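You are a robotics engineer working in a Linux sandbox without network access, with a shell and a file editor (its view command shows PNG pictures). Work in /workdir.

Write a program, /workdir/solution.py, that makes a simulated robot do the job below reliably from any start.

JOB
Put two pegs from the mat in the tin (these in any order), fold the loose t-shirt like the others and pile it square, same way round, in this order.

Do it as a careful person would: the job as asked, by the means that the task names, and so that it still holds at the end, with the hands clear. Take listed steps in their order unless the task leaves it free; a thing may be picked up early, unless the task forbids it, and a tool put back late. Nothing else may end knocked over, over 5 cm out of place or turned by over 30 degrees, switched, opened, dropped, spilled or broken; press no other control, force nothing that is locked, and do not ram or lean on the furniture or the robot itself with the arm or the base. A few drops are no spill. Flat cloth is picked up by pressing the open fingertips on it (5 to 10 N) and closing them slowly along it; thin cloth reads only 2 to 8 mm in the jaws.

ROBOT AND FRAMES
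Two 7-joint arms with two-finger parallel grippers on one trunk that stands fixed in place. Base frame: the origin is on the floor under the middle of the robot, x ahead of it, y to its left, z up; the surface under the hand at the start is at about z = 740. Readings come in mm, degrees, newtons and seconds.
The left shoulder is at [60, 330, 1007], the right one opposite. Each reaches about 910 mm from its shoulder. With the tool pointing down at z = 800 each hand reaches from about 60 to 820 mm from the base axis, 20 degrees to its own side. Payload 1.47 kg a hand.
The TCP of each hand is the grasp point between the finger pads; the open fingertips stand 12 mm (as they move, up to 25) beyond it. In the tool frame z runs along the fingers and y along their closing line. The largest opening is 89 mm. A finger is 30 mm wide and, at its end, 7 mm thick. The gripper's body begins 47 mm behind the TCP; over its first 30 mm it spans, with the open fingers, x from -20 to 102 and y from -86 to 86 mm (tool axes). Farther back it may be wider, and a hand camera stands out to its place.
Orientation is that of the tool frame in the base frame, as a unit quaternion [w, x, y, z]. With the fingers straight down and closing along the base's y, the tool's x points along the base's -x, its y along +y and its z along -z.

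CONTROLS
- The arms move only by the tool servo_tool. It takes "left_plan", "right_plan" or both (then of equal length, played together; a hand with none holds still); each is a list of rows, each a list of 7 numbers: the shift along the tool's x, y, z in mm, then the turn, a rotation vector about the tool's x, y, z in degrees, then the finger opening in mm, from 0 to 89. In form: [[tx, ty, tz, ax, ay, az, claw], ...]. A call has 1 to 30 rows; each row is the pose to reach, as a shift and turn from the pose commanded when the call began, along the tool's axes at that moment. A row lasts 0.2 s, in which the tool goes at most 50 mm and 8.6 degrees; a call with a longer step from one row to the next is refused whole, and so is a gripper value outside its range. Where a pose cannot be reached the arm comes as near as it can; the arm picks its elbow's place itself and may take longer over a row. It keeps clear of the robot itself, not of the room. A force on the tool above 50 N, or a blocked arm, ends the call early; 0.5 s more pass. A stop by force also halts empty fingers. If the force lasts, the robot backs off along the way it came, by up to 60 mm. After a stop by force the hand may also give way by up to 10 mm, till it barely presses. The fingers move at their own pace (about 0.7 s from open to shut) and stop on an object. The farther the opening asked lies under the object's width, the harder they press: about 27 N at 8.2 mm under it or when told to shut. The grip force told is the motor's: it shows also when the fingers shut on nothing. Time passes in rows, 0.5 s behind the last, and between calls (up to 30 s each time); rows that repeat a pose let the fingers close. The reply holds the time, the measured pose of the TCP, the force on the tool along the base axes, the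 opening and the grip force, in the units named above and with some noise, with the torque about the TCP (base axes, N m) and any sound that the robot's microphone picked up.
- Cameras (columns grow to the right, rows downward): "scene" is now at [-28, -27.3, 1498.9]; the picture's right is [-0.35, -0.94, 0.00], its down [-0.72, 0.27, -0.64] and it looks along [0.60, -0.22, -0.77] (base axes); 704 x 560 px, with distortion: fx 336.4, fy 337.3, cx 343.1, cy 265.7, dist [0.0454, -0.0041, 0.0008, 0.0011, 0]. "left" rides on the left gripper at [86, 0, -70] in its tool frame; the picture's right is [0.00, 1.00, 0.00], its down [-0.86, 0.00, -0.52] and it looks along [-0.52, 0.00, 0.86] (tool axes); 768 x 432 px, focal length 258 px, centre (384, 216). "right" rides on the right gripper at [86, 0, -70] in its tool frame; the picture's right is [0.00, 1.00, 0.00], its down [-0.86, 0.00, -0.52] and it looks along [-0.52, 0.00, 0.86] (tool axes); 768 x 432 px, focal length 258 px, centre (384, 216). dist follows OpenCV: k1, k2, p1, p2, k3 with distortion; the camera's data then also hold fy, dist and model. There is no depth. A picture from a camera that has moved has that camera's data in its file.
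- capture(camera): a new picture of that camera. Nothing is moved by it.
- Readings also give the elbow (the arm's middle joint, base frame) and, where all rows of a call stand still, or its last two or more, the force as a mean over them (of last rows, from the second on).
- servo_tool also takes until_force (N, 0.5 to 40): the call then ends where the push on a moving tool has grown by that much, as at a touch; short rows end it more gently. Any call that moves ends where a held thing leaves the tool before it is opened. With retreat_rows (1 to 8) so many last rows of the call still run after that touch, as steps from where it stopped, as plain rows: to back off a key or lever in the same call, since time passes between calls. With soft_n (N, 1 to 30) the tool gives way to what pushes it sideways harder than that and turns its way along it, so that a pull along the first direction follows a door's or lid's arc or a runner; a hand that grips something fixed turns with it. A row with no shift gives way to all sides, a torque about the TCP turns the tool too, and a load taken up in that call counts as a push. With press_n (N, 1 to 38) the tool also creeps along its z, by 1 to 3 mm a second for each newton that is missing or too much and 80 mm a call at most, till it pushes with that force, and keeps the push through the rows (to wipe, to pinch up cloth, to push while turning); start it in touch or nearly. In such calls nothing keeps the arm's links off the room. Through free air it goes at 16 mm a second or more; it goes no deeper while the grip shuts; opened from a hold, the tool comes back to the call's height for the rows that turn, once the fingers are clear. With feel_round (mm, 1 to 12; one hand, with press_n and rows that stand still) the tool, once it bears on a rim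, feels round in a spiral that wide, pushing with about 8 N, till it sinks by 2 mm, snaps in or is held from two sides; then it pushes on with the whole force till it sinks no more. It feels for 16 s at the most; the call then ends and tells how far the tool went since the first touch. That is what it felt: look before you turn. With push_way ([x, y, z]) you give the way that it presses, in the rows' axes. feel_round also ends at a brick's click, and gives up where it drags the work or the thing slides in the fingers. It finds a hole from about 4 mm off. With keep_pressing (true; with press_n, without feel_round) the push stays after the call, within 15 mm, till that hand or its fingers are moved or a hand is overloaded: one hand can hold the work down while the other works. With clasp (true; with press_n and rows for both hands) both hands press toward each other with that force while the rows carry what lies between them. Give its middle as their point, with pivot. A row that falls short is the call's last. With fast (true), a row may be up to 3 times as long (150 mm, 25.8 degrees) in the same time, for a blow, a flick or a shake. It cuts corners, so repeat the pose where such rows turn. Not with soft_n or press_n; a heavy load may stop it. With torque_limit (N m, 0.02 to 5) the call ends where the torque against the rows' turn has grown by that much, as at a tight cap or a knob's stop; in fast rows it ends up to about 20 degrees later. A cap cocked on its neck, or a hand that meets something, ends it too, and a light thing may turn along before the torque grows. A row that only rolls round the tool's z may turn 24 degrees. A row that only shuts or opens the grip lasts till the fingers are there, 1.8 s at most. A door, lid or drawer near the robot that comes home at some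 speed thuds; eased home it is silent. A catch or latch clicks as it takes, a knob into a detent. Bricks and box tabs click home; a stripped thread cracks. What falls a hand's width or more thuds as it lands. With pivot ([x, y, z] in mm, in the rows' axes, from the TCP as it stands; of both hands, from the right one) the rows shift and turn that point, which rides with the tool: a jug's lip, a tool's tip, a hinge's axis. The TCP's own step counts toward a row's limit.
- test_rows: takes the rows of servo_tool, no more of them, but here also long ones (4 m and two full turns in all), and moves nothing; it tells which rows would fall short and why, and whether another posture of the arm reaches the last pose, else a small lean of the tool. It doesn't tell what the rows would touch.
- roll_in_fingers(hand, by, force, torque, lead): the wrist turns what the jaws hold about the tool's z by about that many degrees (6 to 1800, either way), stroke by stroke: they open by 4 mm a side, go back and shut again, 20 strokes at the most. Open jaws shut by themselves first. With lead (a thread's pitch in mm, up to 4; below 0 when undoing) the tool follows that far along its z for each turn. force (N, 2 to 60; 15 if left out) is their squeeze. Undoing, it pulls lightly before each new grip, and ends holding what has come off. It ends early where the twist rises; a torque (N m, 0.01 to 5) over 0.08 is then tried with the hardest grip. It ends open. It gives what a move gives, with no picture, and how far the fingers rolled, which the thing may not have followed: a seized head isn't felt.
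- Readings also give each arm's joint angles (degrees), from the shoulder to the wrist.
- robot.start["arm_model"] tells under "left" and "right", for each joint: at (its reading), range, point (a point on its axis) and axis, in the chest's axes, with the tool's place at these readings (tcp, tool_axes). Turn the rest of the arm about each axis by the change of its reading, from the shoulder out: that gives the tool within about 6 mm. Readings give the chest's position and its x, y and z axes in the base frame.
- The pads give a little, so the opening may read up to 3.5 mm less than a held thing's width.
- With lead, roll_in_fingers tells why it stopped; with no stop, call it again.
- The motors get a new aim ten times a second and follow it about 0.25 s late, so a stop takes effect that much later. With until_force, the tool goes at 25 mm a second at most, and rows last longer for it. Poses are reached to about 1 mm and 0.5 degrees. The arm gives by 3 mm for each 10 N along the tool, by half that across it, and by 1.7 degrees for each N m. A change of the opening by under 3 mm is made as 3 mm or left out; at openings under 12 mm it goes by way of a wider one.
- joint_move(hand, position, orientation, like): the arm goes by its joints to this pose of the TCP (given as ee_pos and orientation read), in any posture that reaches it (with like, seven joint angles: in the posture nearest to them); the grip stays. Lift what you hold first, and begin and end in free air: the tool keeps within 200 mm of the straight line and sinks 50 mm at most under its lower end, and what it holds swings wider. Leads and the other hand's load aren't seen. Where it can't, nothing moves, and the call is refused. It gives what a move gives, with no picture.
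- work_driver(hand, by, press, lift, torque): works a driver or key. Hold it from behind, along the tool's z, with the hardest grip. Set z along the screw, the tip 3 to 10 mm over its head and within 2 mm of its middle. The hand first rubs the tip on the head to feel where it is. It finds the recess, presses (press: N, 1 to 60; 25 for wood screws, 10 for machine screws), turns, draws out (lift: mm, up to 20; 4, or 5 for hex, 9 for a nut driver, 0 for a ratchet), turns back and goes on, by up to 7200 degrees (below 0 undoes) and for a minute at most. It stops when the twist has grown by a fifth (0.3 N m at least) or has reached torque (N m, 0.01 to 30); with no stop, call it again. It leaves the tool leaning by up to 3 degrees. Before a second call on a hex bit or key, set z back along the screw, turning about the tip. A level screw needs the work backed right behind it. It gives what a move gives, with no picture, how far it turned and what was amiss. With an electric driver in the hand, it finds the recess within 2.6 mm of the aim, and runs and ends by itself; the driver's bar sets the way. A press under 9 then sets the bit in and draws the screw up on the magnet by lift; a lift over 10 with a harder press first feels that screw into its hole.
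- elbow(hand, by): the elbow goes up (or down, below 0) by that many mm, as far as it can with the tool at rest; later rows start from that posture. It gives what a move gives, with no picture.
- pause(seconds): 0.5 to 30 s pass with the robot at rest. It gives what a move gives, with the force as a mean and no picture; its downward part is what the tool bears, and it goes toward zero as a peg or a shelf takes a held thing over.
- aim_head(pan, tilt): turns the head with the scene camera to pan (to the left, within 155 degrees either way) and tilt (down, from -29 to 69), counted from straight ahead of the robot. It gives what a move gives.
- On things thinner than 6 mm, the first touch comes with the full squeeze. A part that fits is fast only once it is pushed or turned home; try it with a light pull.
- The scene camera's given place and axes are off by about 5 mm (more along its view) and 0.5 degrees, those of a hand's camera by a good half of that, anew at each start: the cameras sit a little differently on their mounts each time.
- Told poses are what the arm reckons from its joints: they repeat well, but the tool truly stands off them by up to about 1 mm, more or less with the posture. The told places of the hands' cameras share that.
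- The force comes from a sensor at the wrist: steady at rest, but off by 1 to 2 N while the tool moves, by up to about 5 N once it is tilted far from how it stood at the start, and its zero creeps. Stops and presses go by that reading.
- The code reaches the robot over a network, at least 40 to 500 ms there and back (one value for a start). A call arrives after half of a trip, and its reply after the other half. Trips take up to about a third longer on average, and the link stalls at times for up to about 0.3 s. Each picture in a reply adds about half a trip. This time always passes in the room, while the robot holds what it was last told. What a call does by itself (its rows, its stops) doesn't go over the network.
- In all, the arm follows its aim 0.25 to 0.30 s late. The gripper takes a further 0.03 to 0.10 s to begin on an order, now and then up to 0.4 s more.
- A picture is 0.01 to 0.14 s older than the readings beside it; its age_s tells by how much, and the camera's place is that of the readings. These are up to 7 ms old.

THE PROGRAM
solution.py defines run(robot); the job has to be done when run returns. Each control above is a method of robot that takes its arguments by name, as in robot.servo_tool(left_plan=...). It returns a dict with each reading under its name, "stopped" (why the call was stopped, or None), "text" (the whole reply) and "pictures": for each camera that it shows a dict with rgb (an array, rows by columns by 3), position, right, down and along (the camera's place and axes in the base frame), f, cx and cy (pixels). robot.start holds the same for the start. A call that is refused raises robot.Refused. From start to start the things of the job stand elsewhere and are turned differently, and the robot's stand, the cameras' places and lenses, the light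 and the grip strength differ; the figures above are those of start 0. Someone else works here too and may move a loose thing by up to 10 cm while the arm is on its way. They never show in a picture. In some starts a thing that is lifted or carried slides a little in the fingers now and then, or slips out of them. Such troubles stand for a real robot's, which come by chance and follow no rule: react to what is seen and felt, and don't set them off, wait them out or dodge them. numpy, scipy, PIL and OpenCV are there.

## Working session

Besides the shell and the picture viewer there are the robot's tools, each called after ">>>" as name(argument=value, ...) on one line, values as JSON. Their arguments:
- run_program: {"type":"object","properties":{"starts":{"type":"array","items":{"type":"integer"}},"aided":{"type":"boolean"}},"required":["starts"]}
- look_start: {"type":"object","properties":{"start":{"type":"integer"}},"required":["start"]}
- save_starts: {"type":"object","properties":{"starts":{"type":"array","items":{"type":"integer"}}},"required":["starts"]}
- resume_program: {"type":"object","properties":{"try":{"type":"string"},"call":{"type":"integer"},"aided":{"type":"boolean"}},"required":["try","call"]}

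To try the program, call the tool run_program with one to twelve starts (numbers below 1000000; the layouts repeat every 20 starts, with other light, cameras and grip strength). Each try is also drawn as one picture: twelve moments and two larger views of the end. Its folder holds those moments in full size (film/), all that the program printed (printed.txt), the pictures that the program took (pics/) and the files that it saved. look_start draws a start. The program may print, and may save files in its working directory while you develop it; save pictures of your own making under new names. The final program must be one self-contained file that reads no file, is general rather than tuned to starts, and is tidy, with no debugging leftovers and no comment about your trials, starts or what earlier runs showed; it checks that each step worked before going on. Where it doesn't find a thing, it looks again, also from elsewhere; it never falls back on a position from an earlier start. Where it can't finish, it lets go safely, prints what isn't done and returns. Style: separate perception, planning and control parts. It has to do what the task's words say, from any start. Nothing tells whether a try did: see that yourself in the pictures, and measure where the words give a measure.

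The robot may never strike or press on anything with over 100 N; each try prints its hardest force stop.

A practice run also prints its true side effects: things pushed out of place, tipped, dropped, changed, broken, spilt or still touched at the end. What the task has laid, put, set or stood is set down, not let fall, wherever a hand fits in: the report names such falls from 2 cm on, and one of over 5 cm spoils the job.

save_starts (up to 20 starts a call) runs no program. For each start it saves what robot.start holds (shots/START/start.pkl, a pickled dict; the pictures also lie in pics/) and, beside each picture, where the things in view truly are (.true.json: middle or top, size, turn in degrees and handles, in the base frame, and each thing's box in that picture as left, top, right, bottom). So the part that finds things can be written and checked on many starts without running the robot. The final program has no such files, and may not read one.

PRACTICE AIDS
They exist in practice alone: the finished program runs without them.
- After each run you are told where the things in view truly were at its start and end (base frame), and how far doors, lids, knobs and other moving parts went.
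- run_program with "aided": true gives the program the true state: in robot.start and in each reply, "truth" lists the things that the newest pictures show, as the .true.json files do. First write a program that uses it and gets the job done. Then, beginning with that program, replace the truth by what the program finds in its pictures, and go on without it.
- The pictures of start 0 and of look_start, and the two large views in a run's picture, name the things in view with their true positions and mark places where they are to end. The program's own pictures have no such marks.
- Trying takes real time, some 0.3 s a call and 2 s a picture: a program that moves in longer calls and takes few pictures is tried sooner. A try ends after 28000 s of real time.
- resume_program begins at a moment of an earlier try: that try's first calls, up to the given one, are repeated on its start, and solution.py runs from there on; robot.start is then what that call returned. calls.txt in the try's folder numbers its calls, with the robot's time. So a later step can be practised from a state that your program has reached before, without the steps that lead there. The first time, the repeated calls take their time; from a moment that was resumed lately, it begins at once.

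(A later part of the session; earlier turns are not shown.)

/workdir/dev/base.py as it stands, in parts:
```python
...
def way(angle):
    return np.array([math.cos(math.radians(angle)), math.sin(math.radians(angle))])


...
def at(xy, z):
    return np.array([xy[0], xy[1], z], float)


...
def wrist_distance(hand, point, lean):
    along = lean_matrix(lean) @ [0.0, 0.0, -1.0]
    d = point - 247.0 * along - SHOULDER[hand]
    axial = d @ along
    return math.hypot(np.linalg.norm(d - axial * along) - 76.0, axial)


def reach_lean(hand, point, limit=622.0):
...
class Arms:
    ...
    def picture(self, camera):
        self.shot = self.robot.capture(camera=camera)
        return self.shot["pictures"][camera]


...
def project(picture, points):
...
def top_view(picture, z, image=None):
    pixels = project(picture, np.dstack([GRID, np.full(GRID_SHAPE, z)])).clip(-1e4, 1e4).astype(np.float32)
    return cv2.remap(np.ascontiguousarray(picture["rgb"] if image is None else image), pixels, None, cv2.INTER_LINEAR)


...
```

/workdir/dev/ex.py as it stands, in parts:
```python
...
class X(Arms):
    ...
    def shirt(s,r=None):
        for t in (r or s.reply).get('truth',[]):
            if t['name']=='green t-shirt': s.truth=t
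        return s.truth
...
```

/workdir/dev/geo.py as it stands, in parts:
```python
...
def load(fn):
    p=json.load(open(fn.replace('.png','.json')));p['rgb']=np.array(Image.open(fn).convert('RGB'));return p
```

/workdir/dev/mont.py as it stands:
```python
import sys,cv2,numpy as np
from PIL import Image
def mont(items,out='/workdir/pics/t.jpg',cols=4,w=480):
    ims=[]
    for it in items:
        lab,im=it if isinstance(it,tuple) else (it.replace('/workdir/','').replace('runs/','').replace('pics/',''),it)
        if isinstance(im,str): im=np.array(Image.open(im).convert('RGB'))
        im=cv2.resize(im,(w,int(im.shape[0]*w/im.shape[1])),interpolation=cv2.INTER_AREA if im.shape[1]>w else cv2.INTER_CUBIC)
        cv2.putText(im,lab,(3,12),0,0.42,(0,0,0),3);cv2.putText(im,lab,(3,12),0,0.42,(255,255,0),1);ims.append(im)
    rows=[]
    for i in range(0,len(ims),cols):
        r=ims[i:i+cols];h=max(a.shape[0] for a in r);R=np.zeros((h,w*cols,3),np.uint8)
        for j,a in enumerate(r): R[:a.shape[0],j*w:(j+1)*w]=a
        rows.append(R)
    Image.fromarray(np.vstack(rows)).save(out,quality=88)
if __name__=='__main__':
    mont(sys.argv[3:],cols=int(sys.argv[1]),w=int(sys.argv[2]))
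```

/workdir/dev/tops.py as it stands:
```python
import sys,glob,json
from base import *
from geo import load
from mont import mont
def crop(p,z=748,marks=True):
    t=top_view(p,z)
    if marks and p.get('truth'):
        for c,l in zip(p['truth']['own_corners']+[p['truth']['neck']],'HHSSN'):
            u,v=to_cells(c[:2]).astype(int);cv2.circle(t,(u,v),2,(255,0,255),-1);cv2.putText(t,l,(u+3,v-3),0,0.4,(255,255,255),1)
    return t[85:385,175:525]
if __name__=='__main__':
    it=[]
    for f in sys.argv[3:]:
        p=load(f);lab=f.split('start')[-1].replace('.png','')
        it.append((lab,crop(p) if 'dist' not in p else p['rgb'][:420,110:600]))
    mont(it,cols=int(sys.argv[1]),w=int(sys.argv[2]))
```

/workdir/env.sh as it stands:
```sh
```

View /workdir/pics/t.jpg

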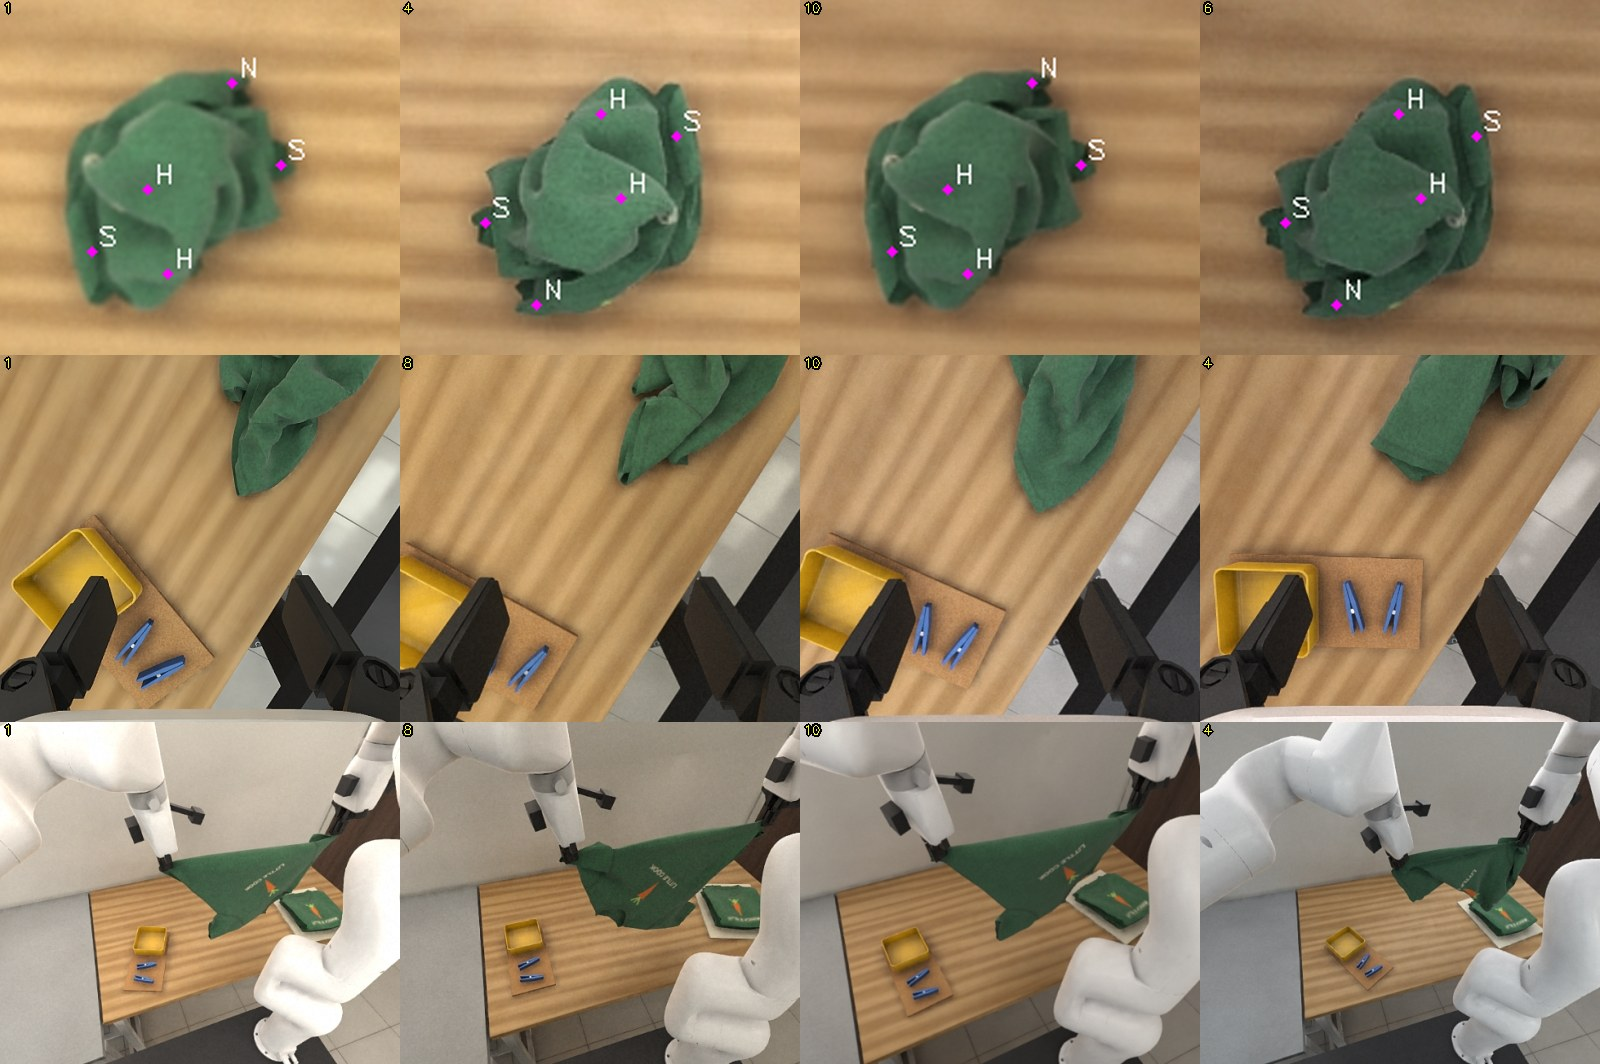

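```bash
. /workdir/env.sh; python3 dev/tops.py 4 400 runs/005_start{1,5,8,10}/v09_sleeves.png runs/005_start{1,5,8,10}/v11_hem.png runs/005_start{1,5,8,10}/v03_laid1.png; python3 - <<'E'
from base import *
for y in (-190,-235,-265):
  for z in (790,1000,1190):
    o=[]
    for x in range(400,800,10):
        p=np.array([x,y,z],float);l=reach_lean('left',p)
        if wrist_distance('left',p,l)<=622: o.append((x,int(np.linalg.norm(l)+.5)))
    print(y,z,o[::4],o[-1])
E
```

```text
-190 790 [(400, 0), (440, 0), (480, 0), (520, 0), (560, 6), (600, 15), (640, 21), (680, 30), (720, 45)] (730, 51)
-190 1000 [(400, 0), (440, 0), (480, 6), (520, 12), (560, 15), (600, 24), (640, 30), (680, 36), (720, 48), (760, 63)] (770, 72)
-190 1190 [(400, 18), (440, 21), (480, 27), (520, 30), (560, 36), (600, 42), (640, 48), (680, 57), (720, 66)] (740, 78)
-235 790 [(400, 0), (440, 0), (480, 3), (520, 9), (560, 15), (600, 24), (640, 30), (680, 45)] (690, 48)
-235 1000 [(400, 3), (440, 9), (480, 12), (520, 18), (560, 24), (600, 30), (640, 36), (680, 45), (720, 60)] (730, 66)
-235 1190 [(400, 24), (440, 30), (480, 33), (520, 36), (560, 42), (600, 48), (640, 57), (680, 66)] (700, 75)
-265 790 [(400, 0), (440, 3), (480, 9), (520, 15), (560, 21), (600, 30), (640, 39)] (670, 57)
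-265 1000 [(400, 9), (440, 12), (480, 18), (520, 24), (560, 30), (600, 36), (640, 42), (680, 54)] (700, 63)
-265 1190 [(400, 30), (440, 33), (480, 36), (520, 42), (560, 48), (600, 54), (640, 63), (680, 81)] (680, 81)
```

View /workdir/pics/t.jpg

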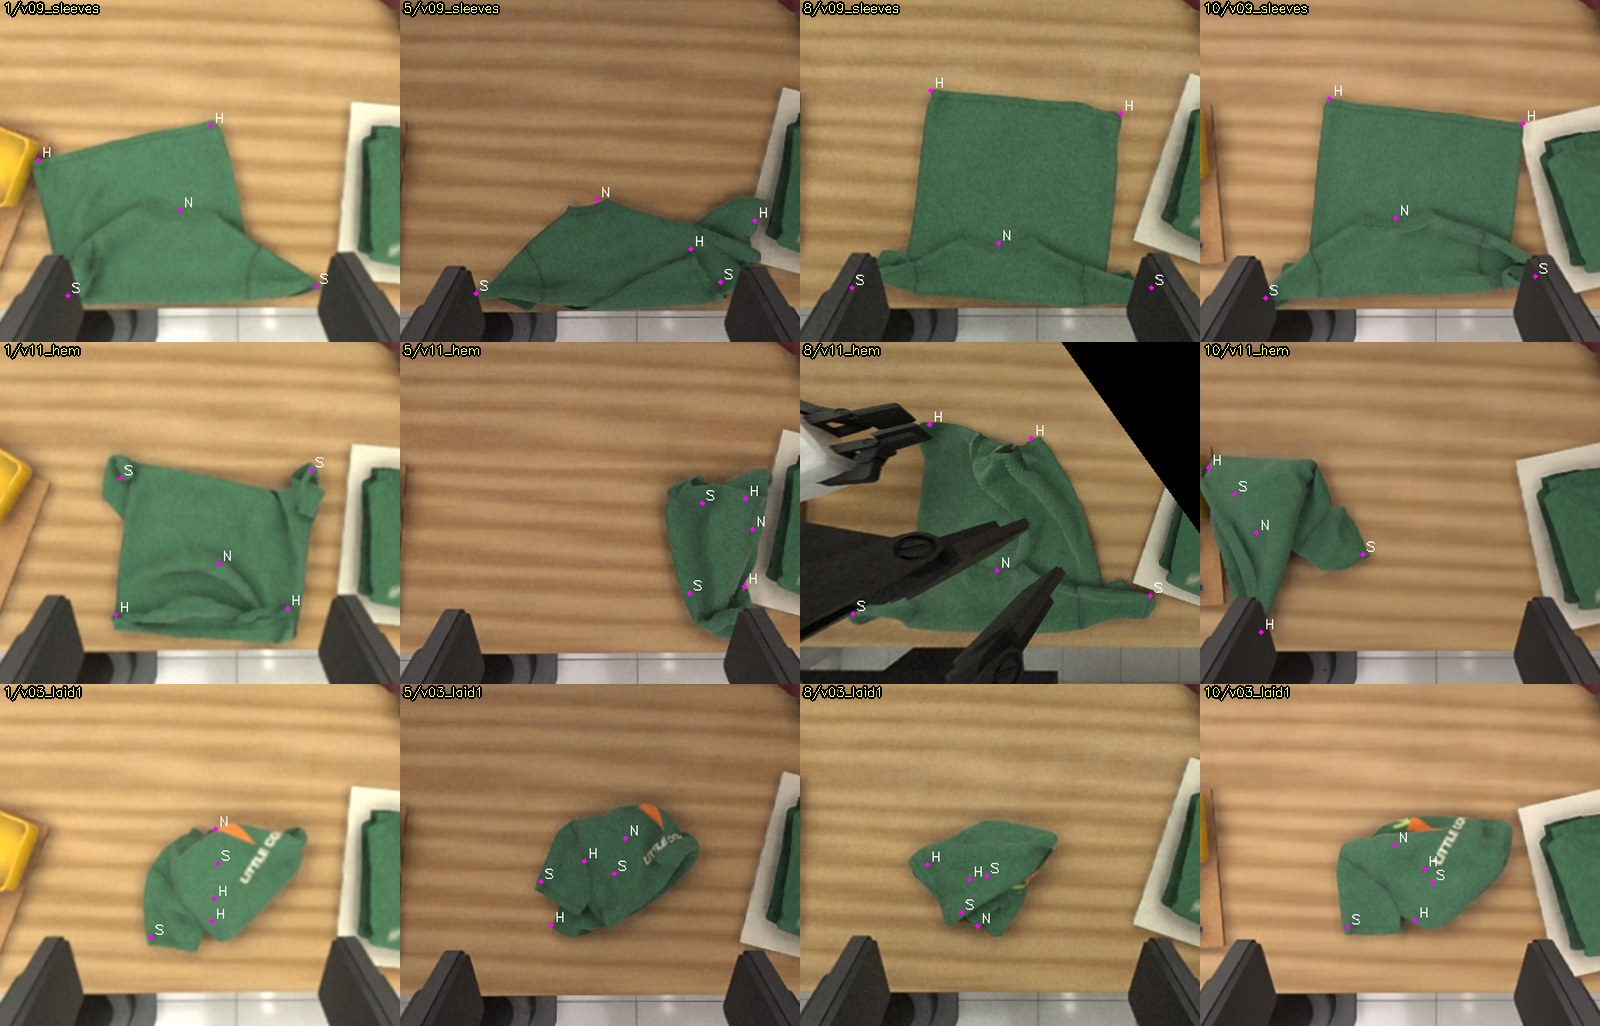

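```bash
. /workdir/env.sh; python3 - <<'E'
from base import *
from geo import load
import glob,json
from lib import Arm
import pickle
st=pickle.load(open('shots/0/start.pkl','rb'))
print([j['range'] for j in st['arm_model']['right']['joints']] if 'joints' in st['arm_model']['right'] else st['arm_model']['right'])
def med(p,xyz,r=2):
    u,v=project(p,np.array(xyz,float)).astype(int)
    if not(r<=u<p['rgb'].shape[1]-r and r<=v<p['rgb'].shape[0]-r): return None
    c=np.median(p['rgb'][v-r:v+r+1,u-r:u+r+1].reshape(-1,3),0);return c
for s in range(12):
    p=load(f'runs/005_start{s}/v01_heap.png');T=json.load(open(f'shots/{s}/pics/000_scene.true.json'))['things']
    o={}
    for t in T:
        if t['name']=='tin' and 'top' in t:o['tin']=med(p,t['top'])
        if t['name']=='peg':o['peg']=med(p,np.array(t['centre'])+at(way(t['yaw'])*-18,6),0)
        if 't-shirt' in t['name'] and 'neck' in t:o['cloth']=med(p,np.array(t['centre'])+[0,0,60],6)
    o['wood']=med(p,[750,-400,740],20)
    print(s,{k:None if v is None else v.astype(int).tolist() for k,v in o.items()})
print([ (t['name'],t.get('centre')) for t in T])
E
```

```text
{'at': [-57.95, -27.64, 42.81, 125.49, 18.99, 76.24, 156.86], 'range': [[-175.0, 175.0], [-116.0, 118.0], [-175.0, 175.0], [-3.0, 181.0], [-175.0, 175.0], [-95.0, 178.0], [-175.0, 175.0]], 'point': [[60.0, -330.0, 0.0], [60.0, -330.0, 0.0], [-12.1, -214.8, 259.6], [36.2, -224.8, 277.4], [367.9, -339.7, 267.4], [367.9, -339.7, 267.4], [437.8, -369.7, 170.5]], 'axis': [[0.0, 0.0, 1.0], [0.8476, 0.5307, 0.0], [-0.2462, 0.3932, 0.8859], [0.3023, 0.8996, -0.3153], [0.8927, -0.3831, -0.2371], [0.3946, 0.9189, 0.0008], [0.0009, 0.0005, -1.0]], 'slides': [False, False, False, False, False, False, False], 'tcp': [437.9, -369.6, 20.7], 'tool_axes': [[-1.0, 0.0017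, -0.0009], [0.0017, 1.0, 0.0005], [0.0009, 0.0005, -1.0]]}
0 {'peg': [57, 52, 71], 'tin': [211, 161, 61], 'cloth': [66, 96, 72], 'wood': [162, 128, 88]}
1 {'peg': [117, 148, 203], 'tin': [254, 213, 63], 'cloth': [84, 123, 91], 'wood': [211, 170, 114]}
2 {'peg': [47, 69, 124], 'tin': [255, 219, 94], 'cloth': [69, 106, 86], 'wood': [210, 177, 139]}
3 {'peg': [55, 61, 88], 'tin': [234, 187, 57], 'cloth': [70, 106, 81], 'wood': [188, 156, 109]}
4 {'peg': [19, 25, 53], 'tin': [245, 191, 68], 'cloth': [91, 132, 102], 'wood': [208, 170, 122]}
5 {'peg': [79, 93, 130], 'tin': [185, 136, 35], 'cloth': [57, 83, 63], 'wood': [147, 113, 80]}
6 {'peg': [178, 184, 208], 'tin': [193, 148, 50], 'cloth': [64, 90, 71], 'wood': [155, 123, 89]}
7 {'peg': [80, 75, 96], 'tin': [210, 162, 51], 'cloth': [69, 96, 72], 'wood': [162, 128, 89]}
8 {'peg': [56, 58, 76], 'tin': [218, 173, 52], 'cloth': [70, 104, 75], 'wood': [171, 140, 94]}
9 {'peg': [74, 102, 153], 'tin': [200, 160, 59], 'cloth': [64, 95, 75], 'wood': [160, 132, 92]}
10 {'peg': [75, 94, 137], 'tin': [229, 175, 55], 'cloth': [67, 98, 75], 'wood': [173, 136, 96]}
11 {'peg': [86, 75, 85], 'tin': [206, 164, 71], 'cloth': [59, 88, 71], 'wood': [156, 128, 94]}
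[('peg', [384.0, -70.0, 756.0]), ('tin', None), ('peg', [444.0, -72.0, 756.0]), ('green t-shirt', [524.0, -365.0, 775.0]), ('tin', [554.0, -77.0, 768.0]), ('mat', [484.0, -74.0, 744.0]), ('folded green t-shirt', [508.0, -796.0, 779.0]), ('folded green t-shirt', [517.0, -783.0, 758.0]), ('cream linen board', [512.0, -792.0, 744.0])]
```

```bash
. /workdir/env.sh; python3 - <<'E'
from base import *
from geo import load
from mont import mont
it=[]
for s in (0,1,2,5,7,8,10,11):
    p=load(f'runs/005_start{s}/v01_heap.png');t=top_view(p,785);it.append((str(s),t[150:360,440:650]))
mont(it,cols=4,w=420)
import json
for s in range(20):
    T=json.load(open(f'shots/{s}/pics/000_scene.true.json'))['things']+json.load(open(f'shots/{s}/pics/000_right.true.json'))['things']
    d={}
    for t in T:
        if 'centre' in t and 'yaw' in t: d[(t['name'][:6],tuple(t['centre']))]=t['yaw']
    print(s,[(k[0],int(k[1][0]),int(k[1][1]),int(v)) for k,v in sorted(d.items())])
E
```

```text
0 [('mat', 550, -31, -88), ('peg', 450, -35, -99), ('peg', 510, -32, -74), ('tin', 620, -28, -88)]
1 [('mat', 481, -22, -112), ('peg', 388, 16, -123), ('peg', 444, -7, -98), ('tin', 546, -48, -112)]
2 [('mat', 556, -107, -87), ('peg', 456, -111, -98), ('peg', 516, -109, -73), ('tin', 626, -103, -87)]
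3 [('mat', 523, -2, -97), ('peg', 424, 11, -108), ('peg', 483, 3, -83), ('tin', 592, -11, -97)]
4 [('mat', 476, -45, -61), ('peg', 388, -92, -72), ('peg', 441, -64, -47), ('tin', 537, -11, -61)]
5 [('mat', 489, 21, -95), ('peg', 389, 30, -106), ('peg', 449, 25, -81), ('tin', 558, 15, -95)]
6 [('mat', 537, -59, -83), ('peg', 437, -71, -94), ('peg', 497, -64, -69), ('tin', 606, -51, -83)]
7 [('mat', 531, 22, -82), ('peg', 432, 8, -93), ('peg', 492, 16, -68), ('tin', 601, 32, -82)]
8 [('mat', 530, 28, -90), ('peg', 430, 29, -101), ('peg', 490, 29, -76), ('tin', 600, 28, -90)]
9 [('cream ', 493, -765, -96), ('folded', 488, -767, -95), ('folded', 497, -768, -97), ('mat', 520, -69, -109), ('peg', 425, -37, -120), ('peg', 482, -57, -95), ('tin', 586, -92, -109)]
10 [('mat', 504, -12, -85), ('peg', 405, -21, -96), ('peg', 464, -16, -71), ('tin', 574, -6, -85)]
11 [('cream ', 512, -792, -72), ('folded', 508, -796, -71), ('folded', 517, -783, -74), ('mat', 484, -74, -92), ('peg', 384, -70, -103), ('peg', 444, -72, -78), ('tin', 554, -77, -92)]
12 [('mat', 480, -25, -80), ('peg', 382, -42, -91), ('peg', 441, -32, -66), ('tin', 549, -13, -80)]
13 [('cream ', 571, -765, -91), ('folded', 565, -767, -90), ('folded', 574, -764, -92), ('mat', 521, -111, -89), ('peg', 421, -114, -100), ('peg', 481, -112, -75), ('tin', 591, -110, -89)]
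14 [('mat', 557, -2, -77), ('peg', 460, -24, -88), ('peg', 518, -11, -63), ('tin', 626, 14, -77)]
15 [('mat', 492, -1, -106), ('peg', 396, 28, -117), ('peg', 453, 11, -92), ('tin', 559, -20, -106)]
16 [('mat', 543, -20, -92), ('peg', 443, -17, -103), ('peg', 503, -19, -78), ('tin', 612, -23, -92)]
17 [('mat', 555, -70, -75), ('peg', 459, -97, -86), ('peg', 516, -81, -61), ('tin', 623, -52, -75)]
18 [('cream ', 469, -751, -92), ('folded', 463, -753, -91), ('folded', 472, -751, -94), ('mat', 490, -58, -94), ('peg', 390, -51, -105), ('peg', 450, -55, -80), ('tin', 560, -63, -94)]
19 [('mat', 509, -19, -96), ('peg', 409, -8, -107), ('peg', 469, -14, -82), ('tin', 578, -26, -96)]
```

View /workdir/pics/t.jpg

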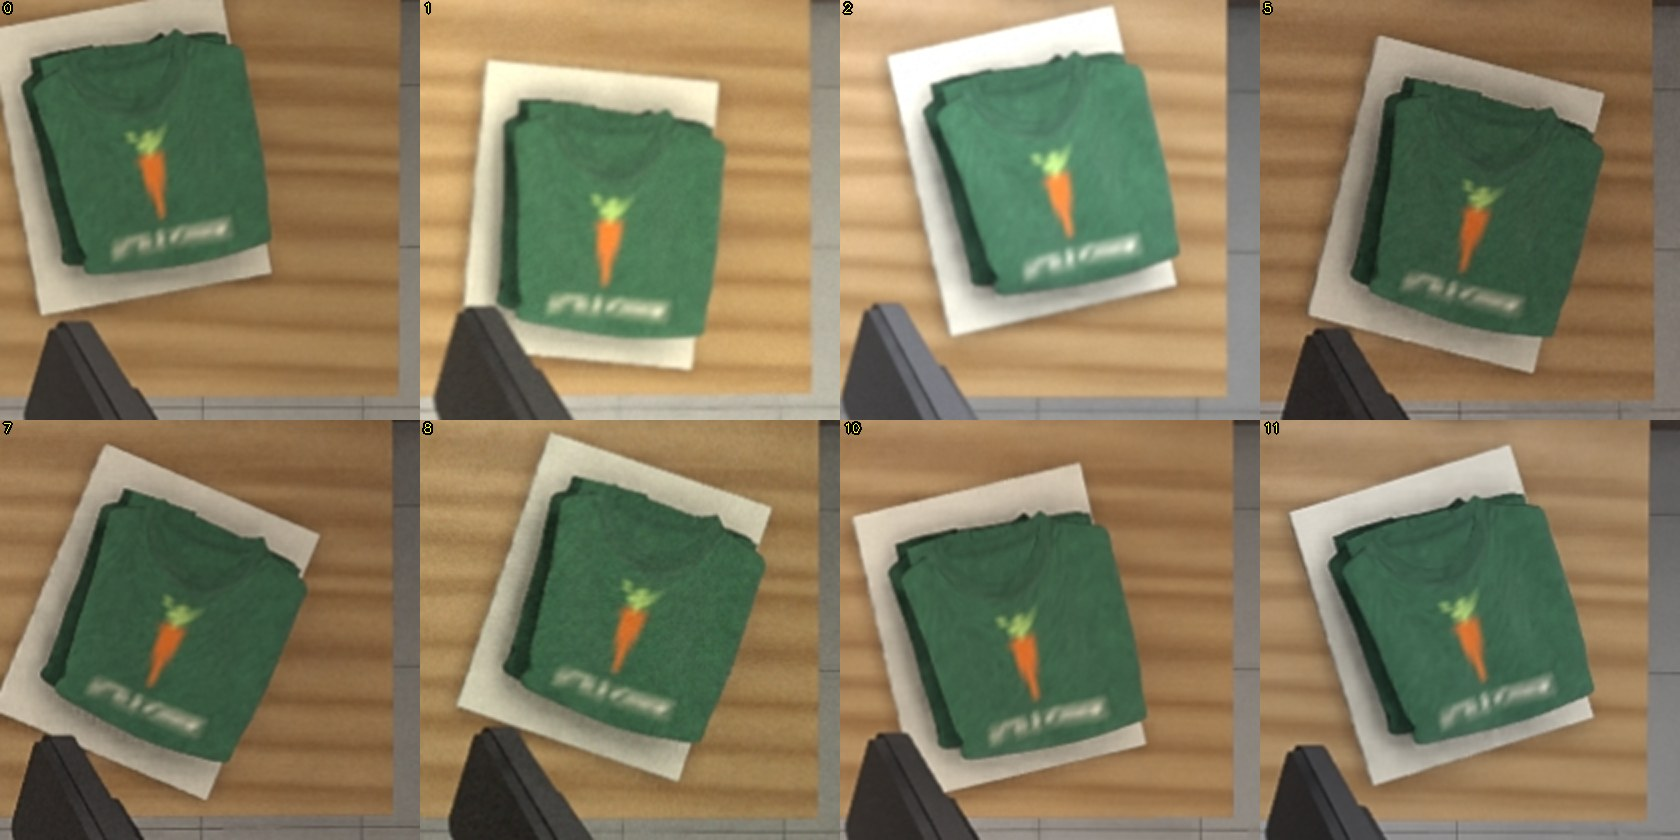

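```bash
. /workdir/env.sh; mkdir -p parts; cat > parts/1_geometry.py <<'E'
"""Puts two pegs in the tin, then spreads, folds and piles the loose t-shirt.

Lengths are in mm, angles in degrees, places in the robot's base frame.
"""
import math
from collections import namedtuple

import cv2
import numpy as np
from scipy import ndimage
from scipy.spatial.transform import Rotation

HANDS = ("left", "right")
SIDE = {"left": 1.0, "right": -1.0}
SHOULDER = {"left": np.array([60.0, 330.0, 1007.0]), "right": np.array([60.0, -330.0, 1007.0])}
TABLE_Z = 740.0
TABLE_NEAR = 280.0
TIN_RIM = 48.0
PEG_TOP = 22.0

# Half of a flat t-shirt as (u, v): u runs across it, v from the top of the collar to the hem.
SHIRT_HALF = np.array([(0, 18), (20, 16), (40, 10), (57, 0), (148, 45), (263, 125), (213, 212), (172, 200),
                       (171, 460), (0, 460)], float)
SHIRT_LENGTH = 460.0
BODY_HALF = 171.0
PRINT_V = 135.0


class Mishap(Exception):
    """A step did not go as planned, so the scene has to be looked at again."""


# ------------------------------------------------------------------ geometry

def unit(v):
    v = np.asarray(v, float)
    return v / max(np.linalg.norm(v), 1e-9)


def length(v):
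    return float(np.linalg.norm(v))


def way(angle):
    return np.array([math.cos(math.radians(angle)), math.sin(math.radians(angle))])


def heading(v):
    return math.degrees(math.atan2(v[1], v[0]))


def wrap(angle, period=360.0):
    return (angle + period / 2) % period - period / 2


def across(v):
    return np.array([-v[1], v[0]])


def at(xy, z):
    return np.array([xy[0], xy[1], z], float)


class Frame:
    """A place and a heading on the table: v runs along the heading, u to its left."""

    def __init__(self, origin, angle):
        self.origin, self.angle = np.asarray(origin, float), float(angle)
        self.v = way(angle)
        self.u = across(self.v)

    def world(self, uv):
        return self.origin + np.asarray(uv, float) @ np.array([self.u, self.v])

    def local(self, xy):
        return (np.asarray(xy, float) - self.origin) @ np.array([self.u, self.v]).T


E
cat > parts/2_perception.py <<'E'
# ---------------------------------------------------------------- perception

GRID_X, GRID_Y, CELL = 1000.0, 300.0, 2.0
GRID_SHAPE = (430, 700)

Box = namedtuple("Box", "frame width depth")
Pile = namedtuple("Pile", "frame width depth top")


def to_world(cells):
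    cells = np.asarray(cells, float)
    return np.stack([GRID_X - cells[..., 1] * CELL, GRID_Y - cells[..., 0] * CELL], -1)


def to_cells(points):
    points = np.asarray(points, float)
    return np.stack([(GRID_Y - points[..., 1]) / CELL, (GRID_X - points[..., 0]) / CELL], -1)


GRID = to_world(np.stack(np.meshgrid(np.arange(GRID_SHAPE[1]), np.arange(GRID_SHAPE[0])), -1))


def project(picture, points):
    """Pixels at which a hand camera shows these points."""
    d = np.asarray(points, float) - picture["position"]
    depth = np.maximum(d @ np.asarray(picture["along"]), 1e-3)
    x, y = d @ np.asarray(picture["right"]) / depth, d @ np.asarray(picture["down"]) / depth
    if "dist" in picture:
        k1, k2, p1, p2, k3 = picture["dist"]
        r2 = np.minimum(x * x + y * y, 4.0)
        k = 1 + k1 * r2 + k2 * r2 ** 2 + k3 * r2 ** 3
        x, y = x * k + 2 * p1 * x * y + p2 * (r2 + 2 * x * x), y * k + p1 * (r2 + 2 * y * y) + 2 * p2 * x * y
    return np.stack([x * picture["f"] + picture["cx"], y * picture.get("fy", picture["f"]) + picture["cy"]], -1)


class View:
    """A picture as seen from straight above, true to scale at the height z."""

    def __init__(self, picture, z):
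        self.z, self.eye = z, np.asarray(picture["position"], float)
        pixels = project(picture, np.dstack([GRID, np.full(GRID_SHAPE, z)])).clip(-1e4, 1e4).astype(np.float32)
        self.rgb = cv2.remap(np.ascontiguousarray(picture["rgb"]), pixels, None, cv2.INTER_LINEAR)
        self.r, self.g, self.b = np.moveaxis(cv2.GaussianBlur(self.rgb, (0, 0), 0.7).astype(np.float32), -1, 0)

    def green(self):
        core = (self.g > 1.16 * self.r + 2) & (self.g > 1.02 * self.b)
        return grown(core, 4) & (self.g > self.r)

    def blue(self):
        return (self.b > 1.2 * self.r + 8) & (self.b > 1.1 * self.g)

    def yellow(self):
        return (self.b < 0.47 * self.g) & (self.g > 0.62 * self.r) & (self.r > self.g) & (self.r > 70)

    def orange(self):
        return (self.r > 1.55 * self.g) & (self.r > 2 * self.b) & (self.r > 70)

    def pale(self):
        return (self.b > 0.76 * self.r) & (self.r > 0.9 * self.g) & (self.r > 100)

    def shown_at(self, points):
        """Where points at other heights appear in this view."""
        d = np.asarray(points, float) - self.eye
        return self.eye[:2] + d[..., :2] * (self.z - self.eye[2]) / d[..., 2:]


def disc(radius):
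    size = 2 * int(round(radius / CELL)) + 1
    return cv2.getStructuringElement(cv2.MORPH_ELLIPSE, (size, size))


def grown(mask, radius):
    return cv2.dilate(mask.astype(np.uint8), disc(radius)) > 0


def shrunk(mask, radius):
    return cv2.erode(mask.astype(np.uint8), disc(radius)) > 0


def blobs(mask, least_area):
    """The connected parts of a mask, largest first."""
    labels, _ = ndimage.label(mask)
    areas = np.bincount(labels.ravel())[1:] * CELL ** 2
    return [labels == i + 1 for i in np.argsort(-areas) if areas[i] >= least_area]


def hull_mask(points):
    mask = np.zeros(GRID_SHAPE, np.uint8)
    cv2.fillConvexPoly(mask, cv2.convexHull(np.round(to_cells(points)).astype(np.int32)), 1)
    return mask > 0


def outline(mask):
    contours, _ = cv2.findContours(mask.astype(np.uint8), cv2.RETR_EXTERNAL, cv2.CHAIN_APPROX_NONE)
    return to_world(max(contours, key=len)[:, 0])


def sample(image, points):
    cells = to_cells(points)
    return ndimage.map_coordinates(image, [cells[..., 1], cells[..., 0]], order=1, mode="nearest")


def signed_distance(mask):
    """Distance to the mask's edge, below zero inside it."""
    inside, outside = (cv2.distanceTransform(m.astype(np.uint8), cv2.DIST_L2, 5) for m in (mask, ~mask))
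    return np.where(mask, 0.5 - inside, outside - 0.5) * CELL


def bounding_box(points, near_angle=None):
    """Smallest rectangle round the points, headed along its long side or nearest to a given angle."""
    centre, (depth, width), angle = cv2.minAreaRect(np.asarray(points, np.float32))
    turns = int(width > depth) if near_angle is None else round((near_angle - angle) / 90.0)
    if turns % 2:
        depth, width = width, depth
    return Box(Frame(centre, wrap(angle + 90.0 * turns)), width + CELL, depth + CELL)


def box_corners(box, margin=0.0):
    half = np.array([box.width / 2 + margin, box.depth / 2 + margin])
    return box.frame.world(half * [(-1, -1), (1, -1), (1, 1), (-1, 1)])


def find_tin(picture):
    view = View(picture, TABLE_Z + TIN_RIM)
    for blob in blobs(grown(shrunk(view.yellow(), 2), 2), 3500):
        box = bounding_box(GRID[blob], 0.0)
        if 100 < box.width < 150 and 100 < box.depth < 150:
            return box
    return None


def find_pegs(picture):
    view = View(picture, TABLE_Z + PEG_TOP)
    blue = view.blue()
    boxes = [bounding_box(GRID[blob & blue]) for blob in blobs(grown(blue, 4), 700)]
    return [box for box in boxes if 45 < box.depth < 100 and box.width < 45]


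def cloth_blobs(view, pile=None):
    """Outlines of green cloth with their prints filled in, leaving out the pile if it is given."""
    mask = view.green()
    if pile is not None:
        corners = box_corners(pile, 8.0)
        mask &= ~hull_mask(view.shown_at([at(c, z) for c in corners for z in (TABLE_Z + 8, pile.top)]))
    return [ndimage.binary_fill_holes(blob) for blob in blobs(grown(shrunk(mask, 2), 2), 2500)]


def find_motif(view, mask):
    """Middle of the orange motif on the shirt's chest."""
    found = blobs(view.orange() & grown(mask, 2), 300)
    return GRID[found[0]].mean(0) if found else None


def find_folded(picture, z):
    """The folded shirt that lies on the pale board: its box, headed to the collar, and its motif."""
    view = View(picture, z)
    for mask in cloth_blobs(view):
        motif = find_motif(view, mask)
        lettering = view.pale() & shrunk(mask, 4)
        on_board = view.pale()[grown(mask, 16) & ~grown(mask, 8)].mean() > 0.3
        if on_board and motif is not None and lettering.any():
            return bounding_box(GRID[mask], heading(motif - np.median(GRID[lettering], 0))), at(motif, z)
    return None


def crossing(eyes, points):
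    """The point nearest to the lines of sight from the eyes through the points."""
    normals = [np.eye(3) - np.outer(unit(p - e), unit(p - e)) for e, p in zip(eyes, points)]
    return np.linalg.solve(sum(normals), sum(n @ e for n, e in zip(normals, eyes)))


def tip_at(mask, point, radius=40.0):
    """A point of the outline with the direction that leads into the cloth."""
    cloth = GRID[mask]
    return point, unit(cloth[np.linalg.norm(cloth - point, axis=1) < radius].mean(0) - point)


def sharp_tips(mask):
    """Corners that stick out of the cloth's outline, sharpest first."""
    edge = outline(mask)
    fill = sum(sample(cv2.filter2D(mask.astype(np.float32), -1, disc(r) / disc(r).sum()), edge) for r in (20, 40))
    tips = []
    for point in edge[np.argsort(fill)]:
        if all(length(point - tip) > 50 for tip in tips):
            tips.append(point)
            if len(tips) == 6:
                break
    return [tip_at(mask, tip) for tip in tips]


def farthest_tip(mask, origin):
    edge = outline(mask)
    return tip_at(mask, edge[np.argmax(np.linalg.norm(edge - origin, axis=1))])


def both_halves(points):
    points = np.asarray(points, float)
    return np.vstack([points * [-1, 1], points])


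def shoulder_v(u):
    return np.interp(np.abs(u), *SHIRT_HALF[:6].T)


YOKE_EDGE = both_halves([(u, shoulder_v(u)) for u in (5, 15, 25, 35, 45, 56, 62, 75, 90, 105, 120, 135, 150)])
YOKE_INSIDE = both_halves([(30, 60), (100, 70), (30, 130), (110, 130)])
BODY_EDGE = np.vstack([YOKE_EDGE[np.abs(YOKE_EDGE[:, 0]) < 100],
                       both_halves([(BODY_HALF, v) for v in range(250, 450, 20)]),
                       both_halves([(u, SHIRT_LENGTH) for u in range(10, 160, 15)])])
BODY_INSIDE = both_halves([(60, v) for v in (80, 180, 280, 380)])


def misfit(distance, edge, inside, poses):
    """Mean gap between the pattern and the cloth's outline for poses given as rows of x, y and angle."""
    turn = np.radians(poses[:, 2:])

    def gaps(uv):
        x = poses[:, :1] + uv[:, 1] * np.cos(turn) - uv[:, 0] * np.sin(turn)
        y = poses[:, 1:2] + uv[:, 1] * np.sin(turn) + uv[:, 0] * np.cos(turn)
        return sample(distance, np.stack([x, y], -1))

    return np.minimum(np.abs(gaps(edge)), 12).mean(1) + np.clip(gaps(inside), 0, 20).mean(1)


def fit_pattern(distance, edge, inside, guesses, reach=4.0):
    """The best frame for the pattern near one of the guesses, and its misfit."""
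    steps = np.stack(np.meshgrid(*[np.arange(-2, 3)] * 3), -1).reshape(-1, 3) * [1, 1, 0.3]
    fits = []
    for pose in guesses[np.argsort(misfit(distance, edge, inside, guesses))[:8]]:
        for size in (reach, reach, reach / 2, reach / 4, reach / 8):
            poses = pose + steps * size
            errors = misfit(distance, edge, inside, poses)
            pose = poses[np.argmin(errors)]
        fits.append((errors.min(), tuple(pose)))
    error, pose = min(fits)
    return Frame(pose[:2], pose[2]), error


def find_yoke(mask):
    """The shirt's frame as told by the collar and shoulders in its outline, and the misfit."""
    edge = outline(mask)[::2]
    span = edge[None] - edge[:, None]
    first, second = np.nonzero(np.abs(np.linalg.norm(span, axis=2) - 2 * SHIRT_HALF[3, 0]) < 2.5)
    if not len(first):
        return None, math.inf
    angles = np.degrees(np.arctan2(span[first, second, 1], span[first, second, 0])) - 90
    guesses = np.c_[(edge[first] + edge[second]) / 2, angles]
    return fit_pattern(signed_distance(mask), YOKE_EDGE, YOKE_INSIDE, guesses)


def find_body(mask, guess, reach):
    """The frame of a shirt that lies flat within `reach` of the guess, and the misfit."""
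    shifts = np.stack(np.meshgrid(*[np.linspace(-1, 1, 9)] * 3), -1).reshape(-1, 3) * [reach, reach, reach / 5]
    return fit_pattern(signed_distance(mask), BODY_EDGE, BODY_INSIDE, np.r_[guess.origin, guess.angle] + shifts, reach / 12)


E
cat > tmp/t1.py <<'E'
import sys,glob,json,time
exec(open('/workdir/parts/1_geometry.py').read()+open('/workdir/parts/2_perception.py').read())
from geo import load
from mont import mont
it=[]
for s in range(12):
    p=load(f'runs/005_start{s}/v01_heap.png');t0=time.time()
    tin=find_tin(p);pegs=find_pegs(p);f=find_folded(p,785)
    pile=Pile(*f[0],790)
    v=View(p,744);m=cloth_blobs(v,pile)[0];tips=sharp_tips(m)
    print(s,'tin',tin and (tin.frame.origin.round(),round(tin.frame.angle),round(tin.width),round(tin.depth)),[(b.frame.origin.round().tolist(),round(b.frame.angle),round(b.depth),round(b.width)) for b in pegs],'pile',pile.frame.origin.round(),round(pile.frame.angle),round(pile.width),round(pile.depth),'tips',[t[0].tolist() for t in tips[:3]],p['truth']['own_corners'][2],round(time.time()-t0,2))
    for n in ('v07_pair','v09_sleeves'):
      try: p=load(f'runs/005_start{s}/{n}.png')
      except: continue
      v=View(p,744);b=cloth_blobs(v,pile)
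      if not b: continue
      m=b[0];t0=time.time();fr,e=find_yoke(m);im=v.rgb.copy()
      for q in to_cells(fr.world(YOKE_EDGE)): cv2.circle(im,tuple(q.astype(int)),1,(255,0,255),-1)
      it.append((f'{s} {e:.1f} {time.time()-t0:.2f}s',im[125:385,175:525]))
mont(it,cols=5,w=350)
E
python3 tmp/t1.py
```

```text
0 tin (array([619., -38.]), 2, 143, 128) [([512.0, -36.0], 108, 72, 19), ([451.0, -38.0], 81, 72, 19)] pile [ 546. -727.] 11 226 238 tips [[624.0, -434.0], [420.0, -296.0], [498.0, -464.0]] [541.0, -463.0, 741.0] 0.24
1 tin (array([542., -55.]), -21, 141, 127) [([386.0, 13.0], 58, 72, 23), ([442.0, -10.0], 84, 67, 18)] pile [ 479. -766.] -5 226 237 tips [[418.0, -294.0], [622.0, -428.0], [536.0, -472.0]] [541.0, -463.0, 741.0] 0.21
2 tin (array([ 624., -111.]), 2, 133, 121) [([457.0, -112.0], 81, 74, 20), ([517.0, -110.0], 107, 72, 21)] pile [ 527. -790.] 13 229 239 tips [[420.0, -292.0], [622.0, -426.0], [538.0, -472.0]] [541.0, -463.0, 741.0] 0.22
3 tin (array([587., -25.]), -7, 144, 126) [([421.0, 4.0], 72, 76, 21), ([479.0, -3.0], 94, 73, 18)] pile [ 488. -799.] 15 233 247 tips [[620.0, -434.0], [414.0, -296.0], [534.0, -478.0]] [541.0, -463.0, 741.0] 0.23
4 tin (array([537., -24.]), 28, 139, 131) [([444.0, -69.0], 135, 76, 20), ([390.0, -98.0], 108, 70, 18)] pile [ 510. -727.] 7 226 239 tips [[410.0, -318.0], [614.0, -456.0], [494.0, -276.0]] [489.0, -287.0, 741.0] 0.23
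5 tin (array([552.,   4.]), -5, 147, 126) [([384.0, 28.0], 75, 76, 21), ([444.0, 19.0], 98, 74, 18)] pile [ 491. -794.] -13 227 235 tips [[618.0, -430.0], [414.0, -294.0], [492.0, -462.0]] [541.0, -463.0, 741.0] 0.23
6 tin (array([607., -52.]), 6, 142, 128) [([498.0, -57.0], 108, 75, 20), ([438.0, -63.0], 86, 76, 19)] pile [ 561. -818.] 3 231 239 tips [[612.0, -450.0], [408.0, -308.0], [494.0, -266.0]] [490.0, -287.0, 741.0] 0.23
7 tin (array([595.,  20.]), 8, 144, 128) [([490.0, 13.0], 114, 72, 19), ([430.0, 2.0], 90, 70, 18)] pile [ 493. -752.] -22 223 236 tips [[408.0, -316.0], [612.0, -454.0], [494.0, -274.0]] [489.0, -287.0, 741.0] 0.22
8 tin (array([598.,  13.]), 0, 144, 126) [([431.0, 21.0], 79, 72, 19), ([492.0, 23.0], 104, 73, 18)] pile [ 509. -792.] -18 228 238 tips [[614.0, -458.0], [410.0, -320.0], [536.0, -290.0]] [490.0, -287.0, 741.0] 0.22
9 tin (array([594., -96.]), -18, 141, 124) [([434.0, -37.0], 63, 77, 22), ([490.0, -55.0], 86, 72, 19)] pile [ 497. -759.] -5 231 242 tips [[418.0, -314.0], [624.0, -452.0], [546.0, -286.0]] [490.0, -287.0, 741.0] 0.22
10 tin (array([572., -15.]), 5, 143, 124) [([406.0, -23.0], 90, 72, 18), ([465.0, -18.0], 108, 70, 18)] pile [ 486. -757.] 14 225 240 tips [[496.0, -460.0], [622.0, -428.0], [418.0, -294.0]] [541.0, -463.0, 741.0] 0.17
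11 tin (array([551., -90.]), -3, 136, 121) [([384.0, -75.0], 76, 73, 20), ([444.0, -80.0], 100, 68, 18)] pile [ 502. -780.] 17 227 240 tips [[618.0, -432.0], [416.0, -296.0], [494.0, -462.0]] [541.0, -463.0, 741.0] 0.18
```

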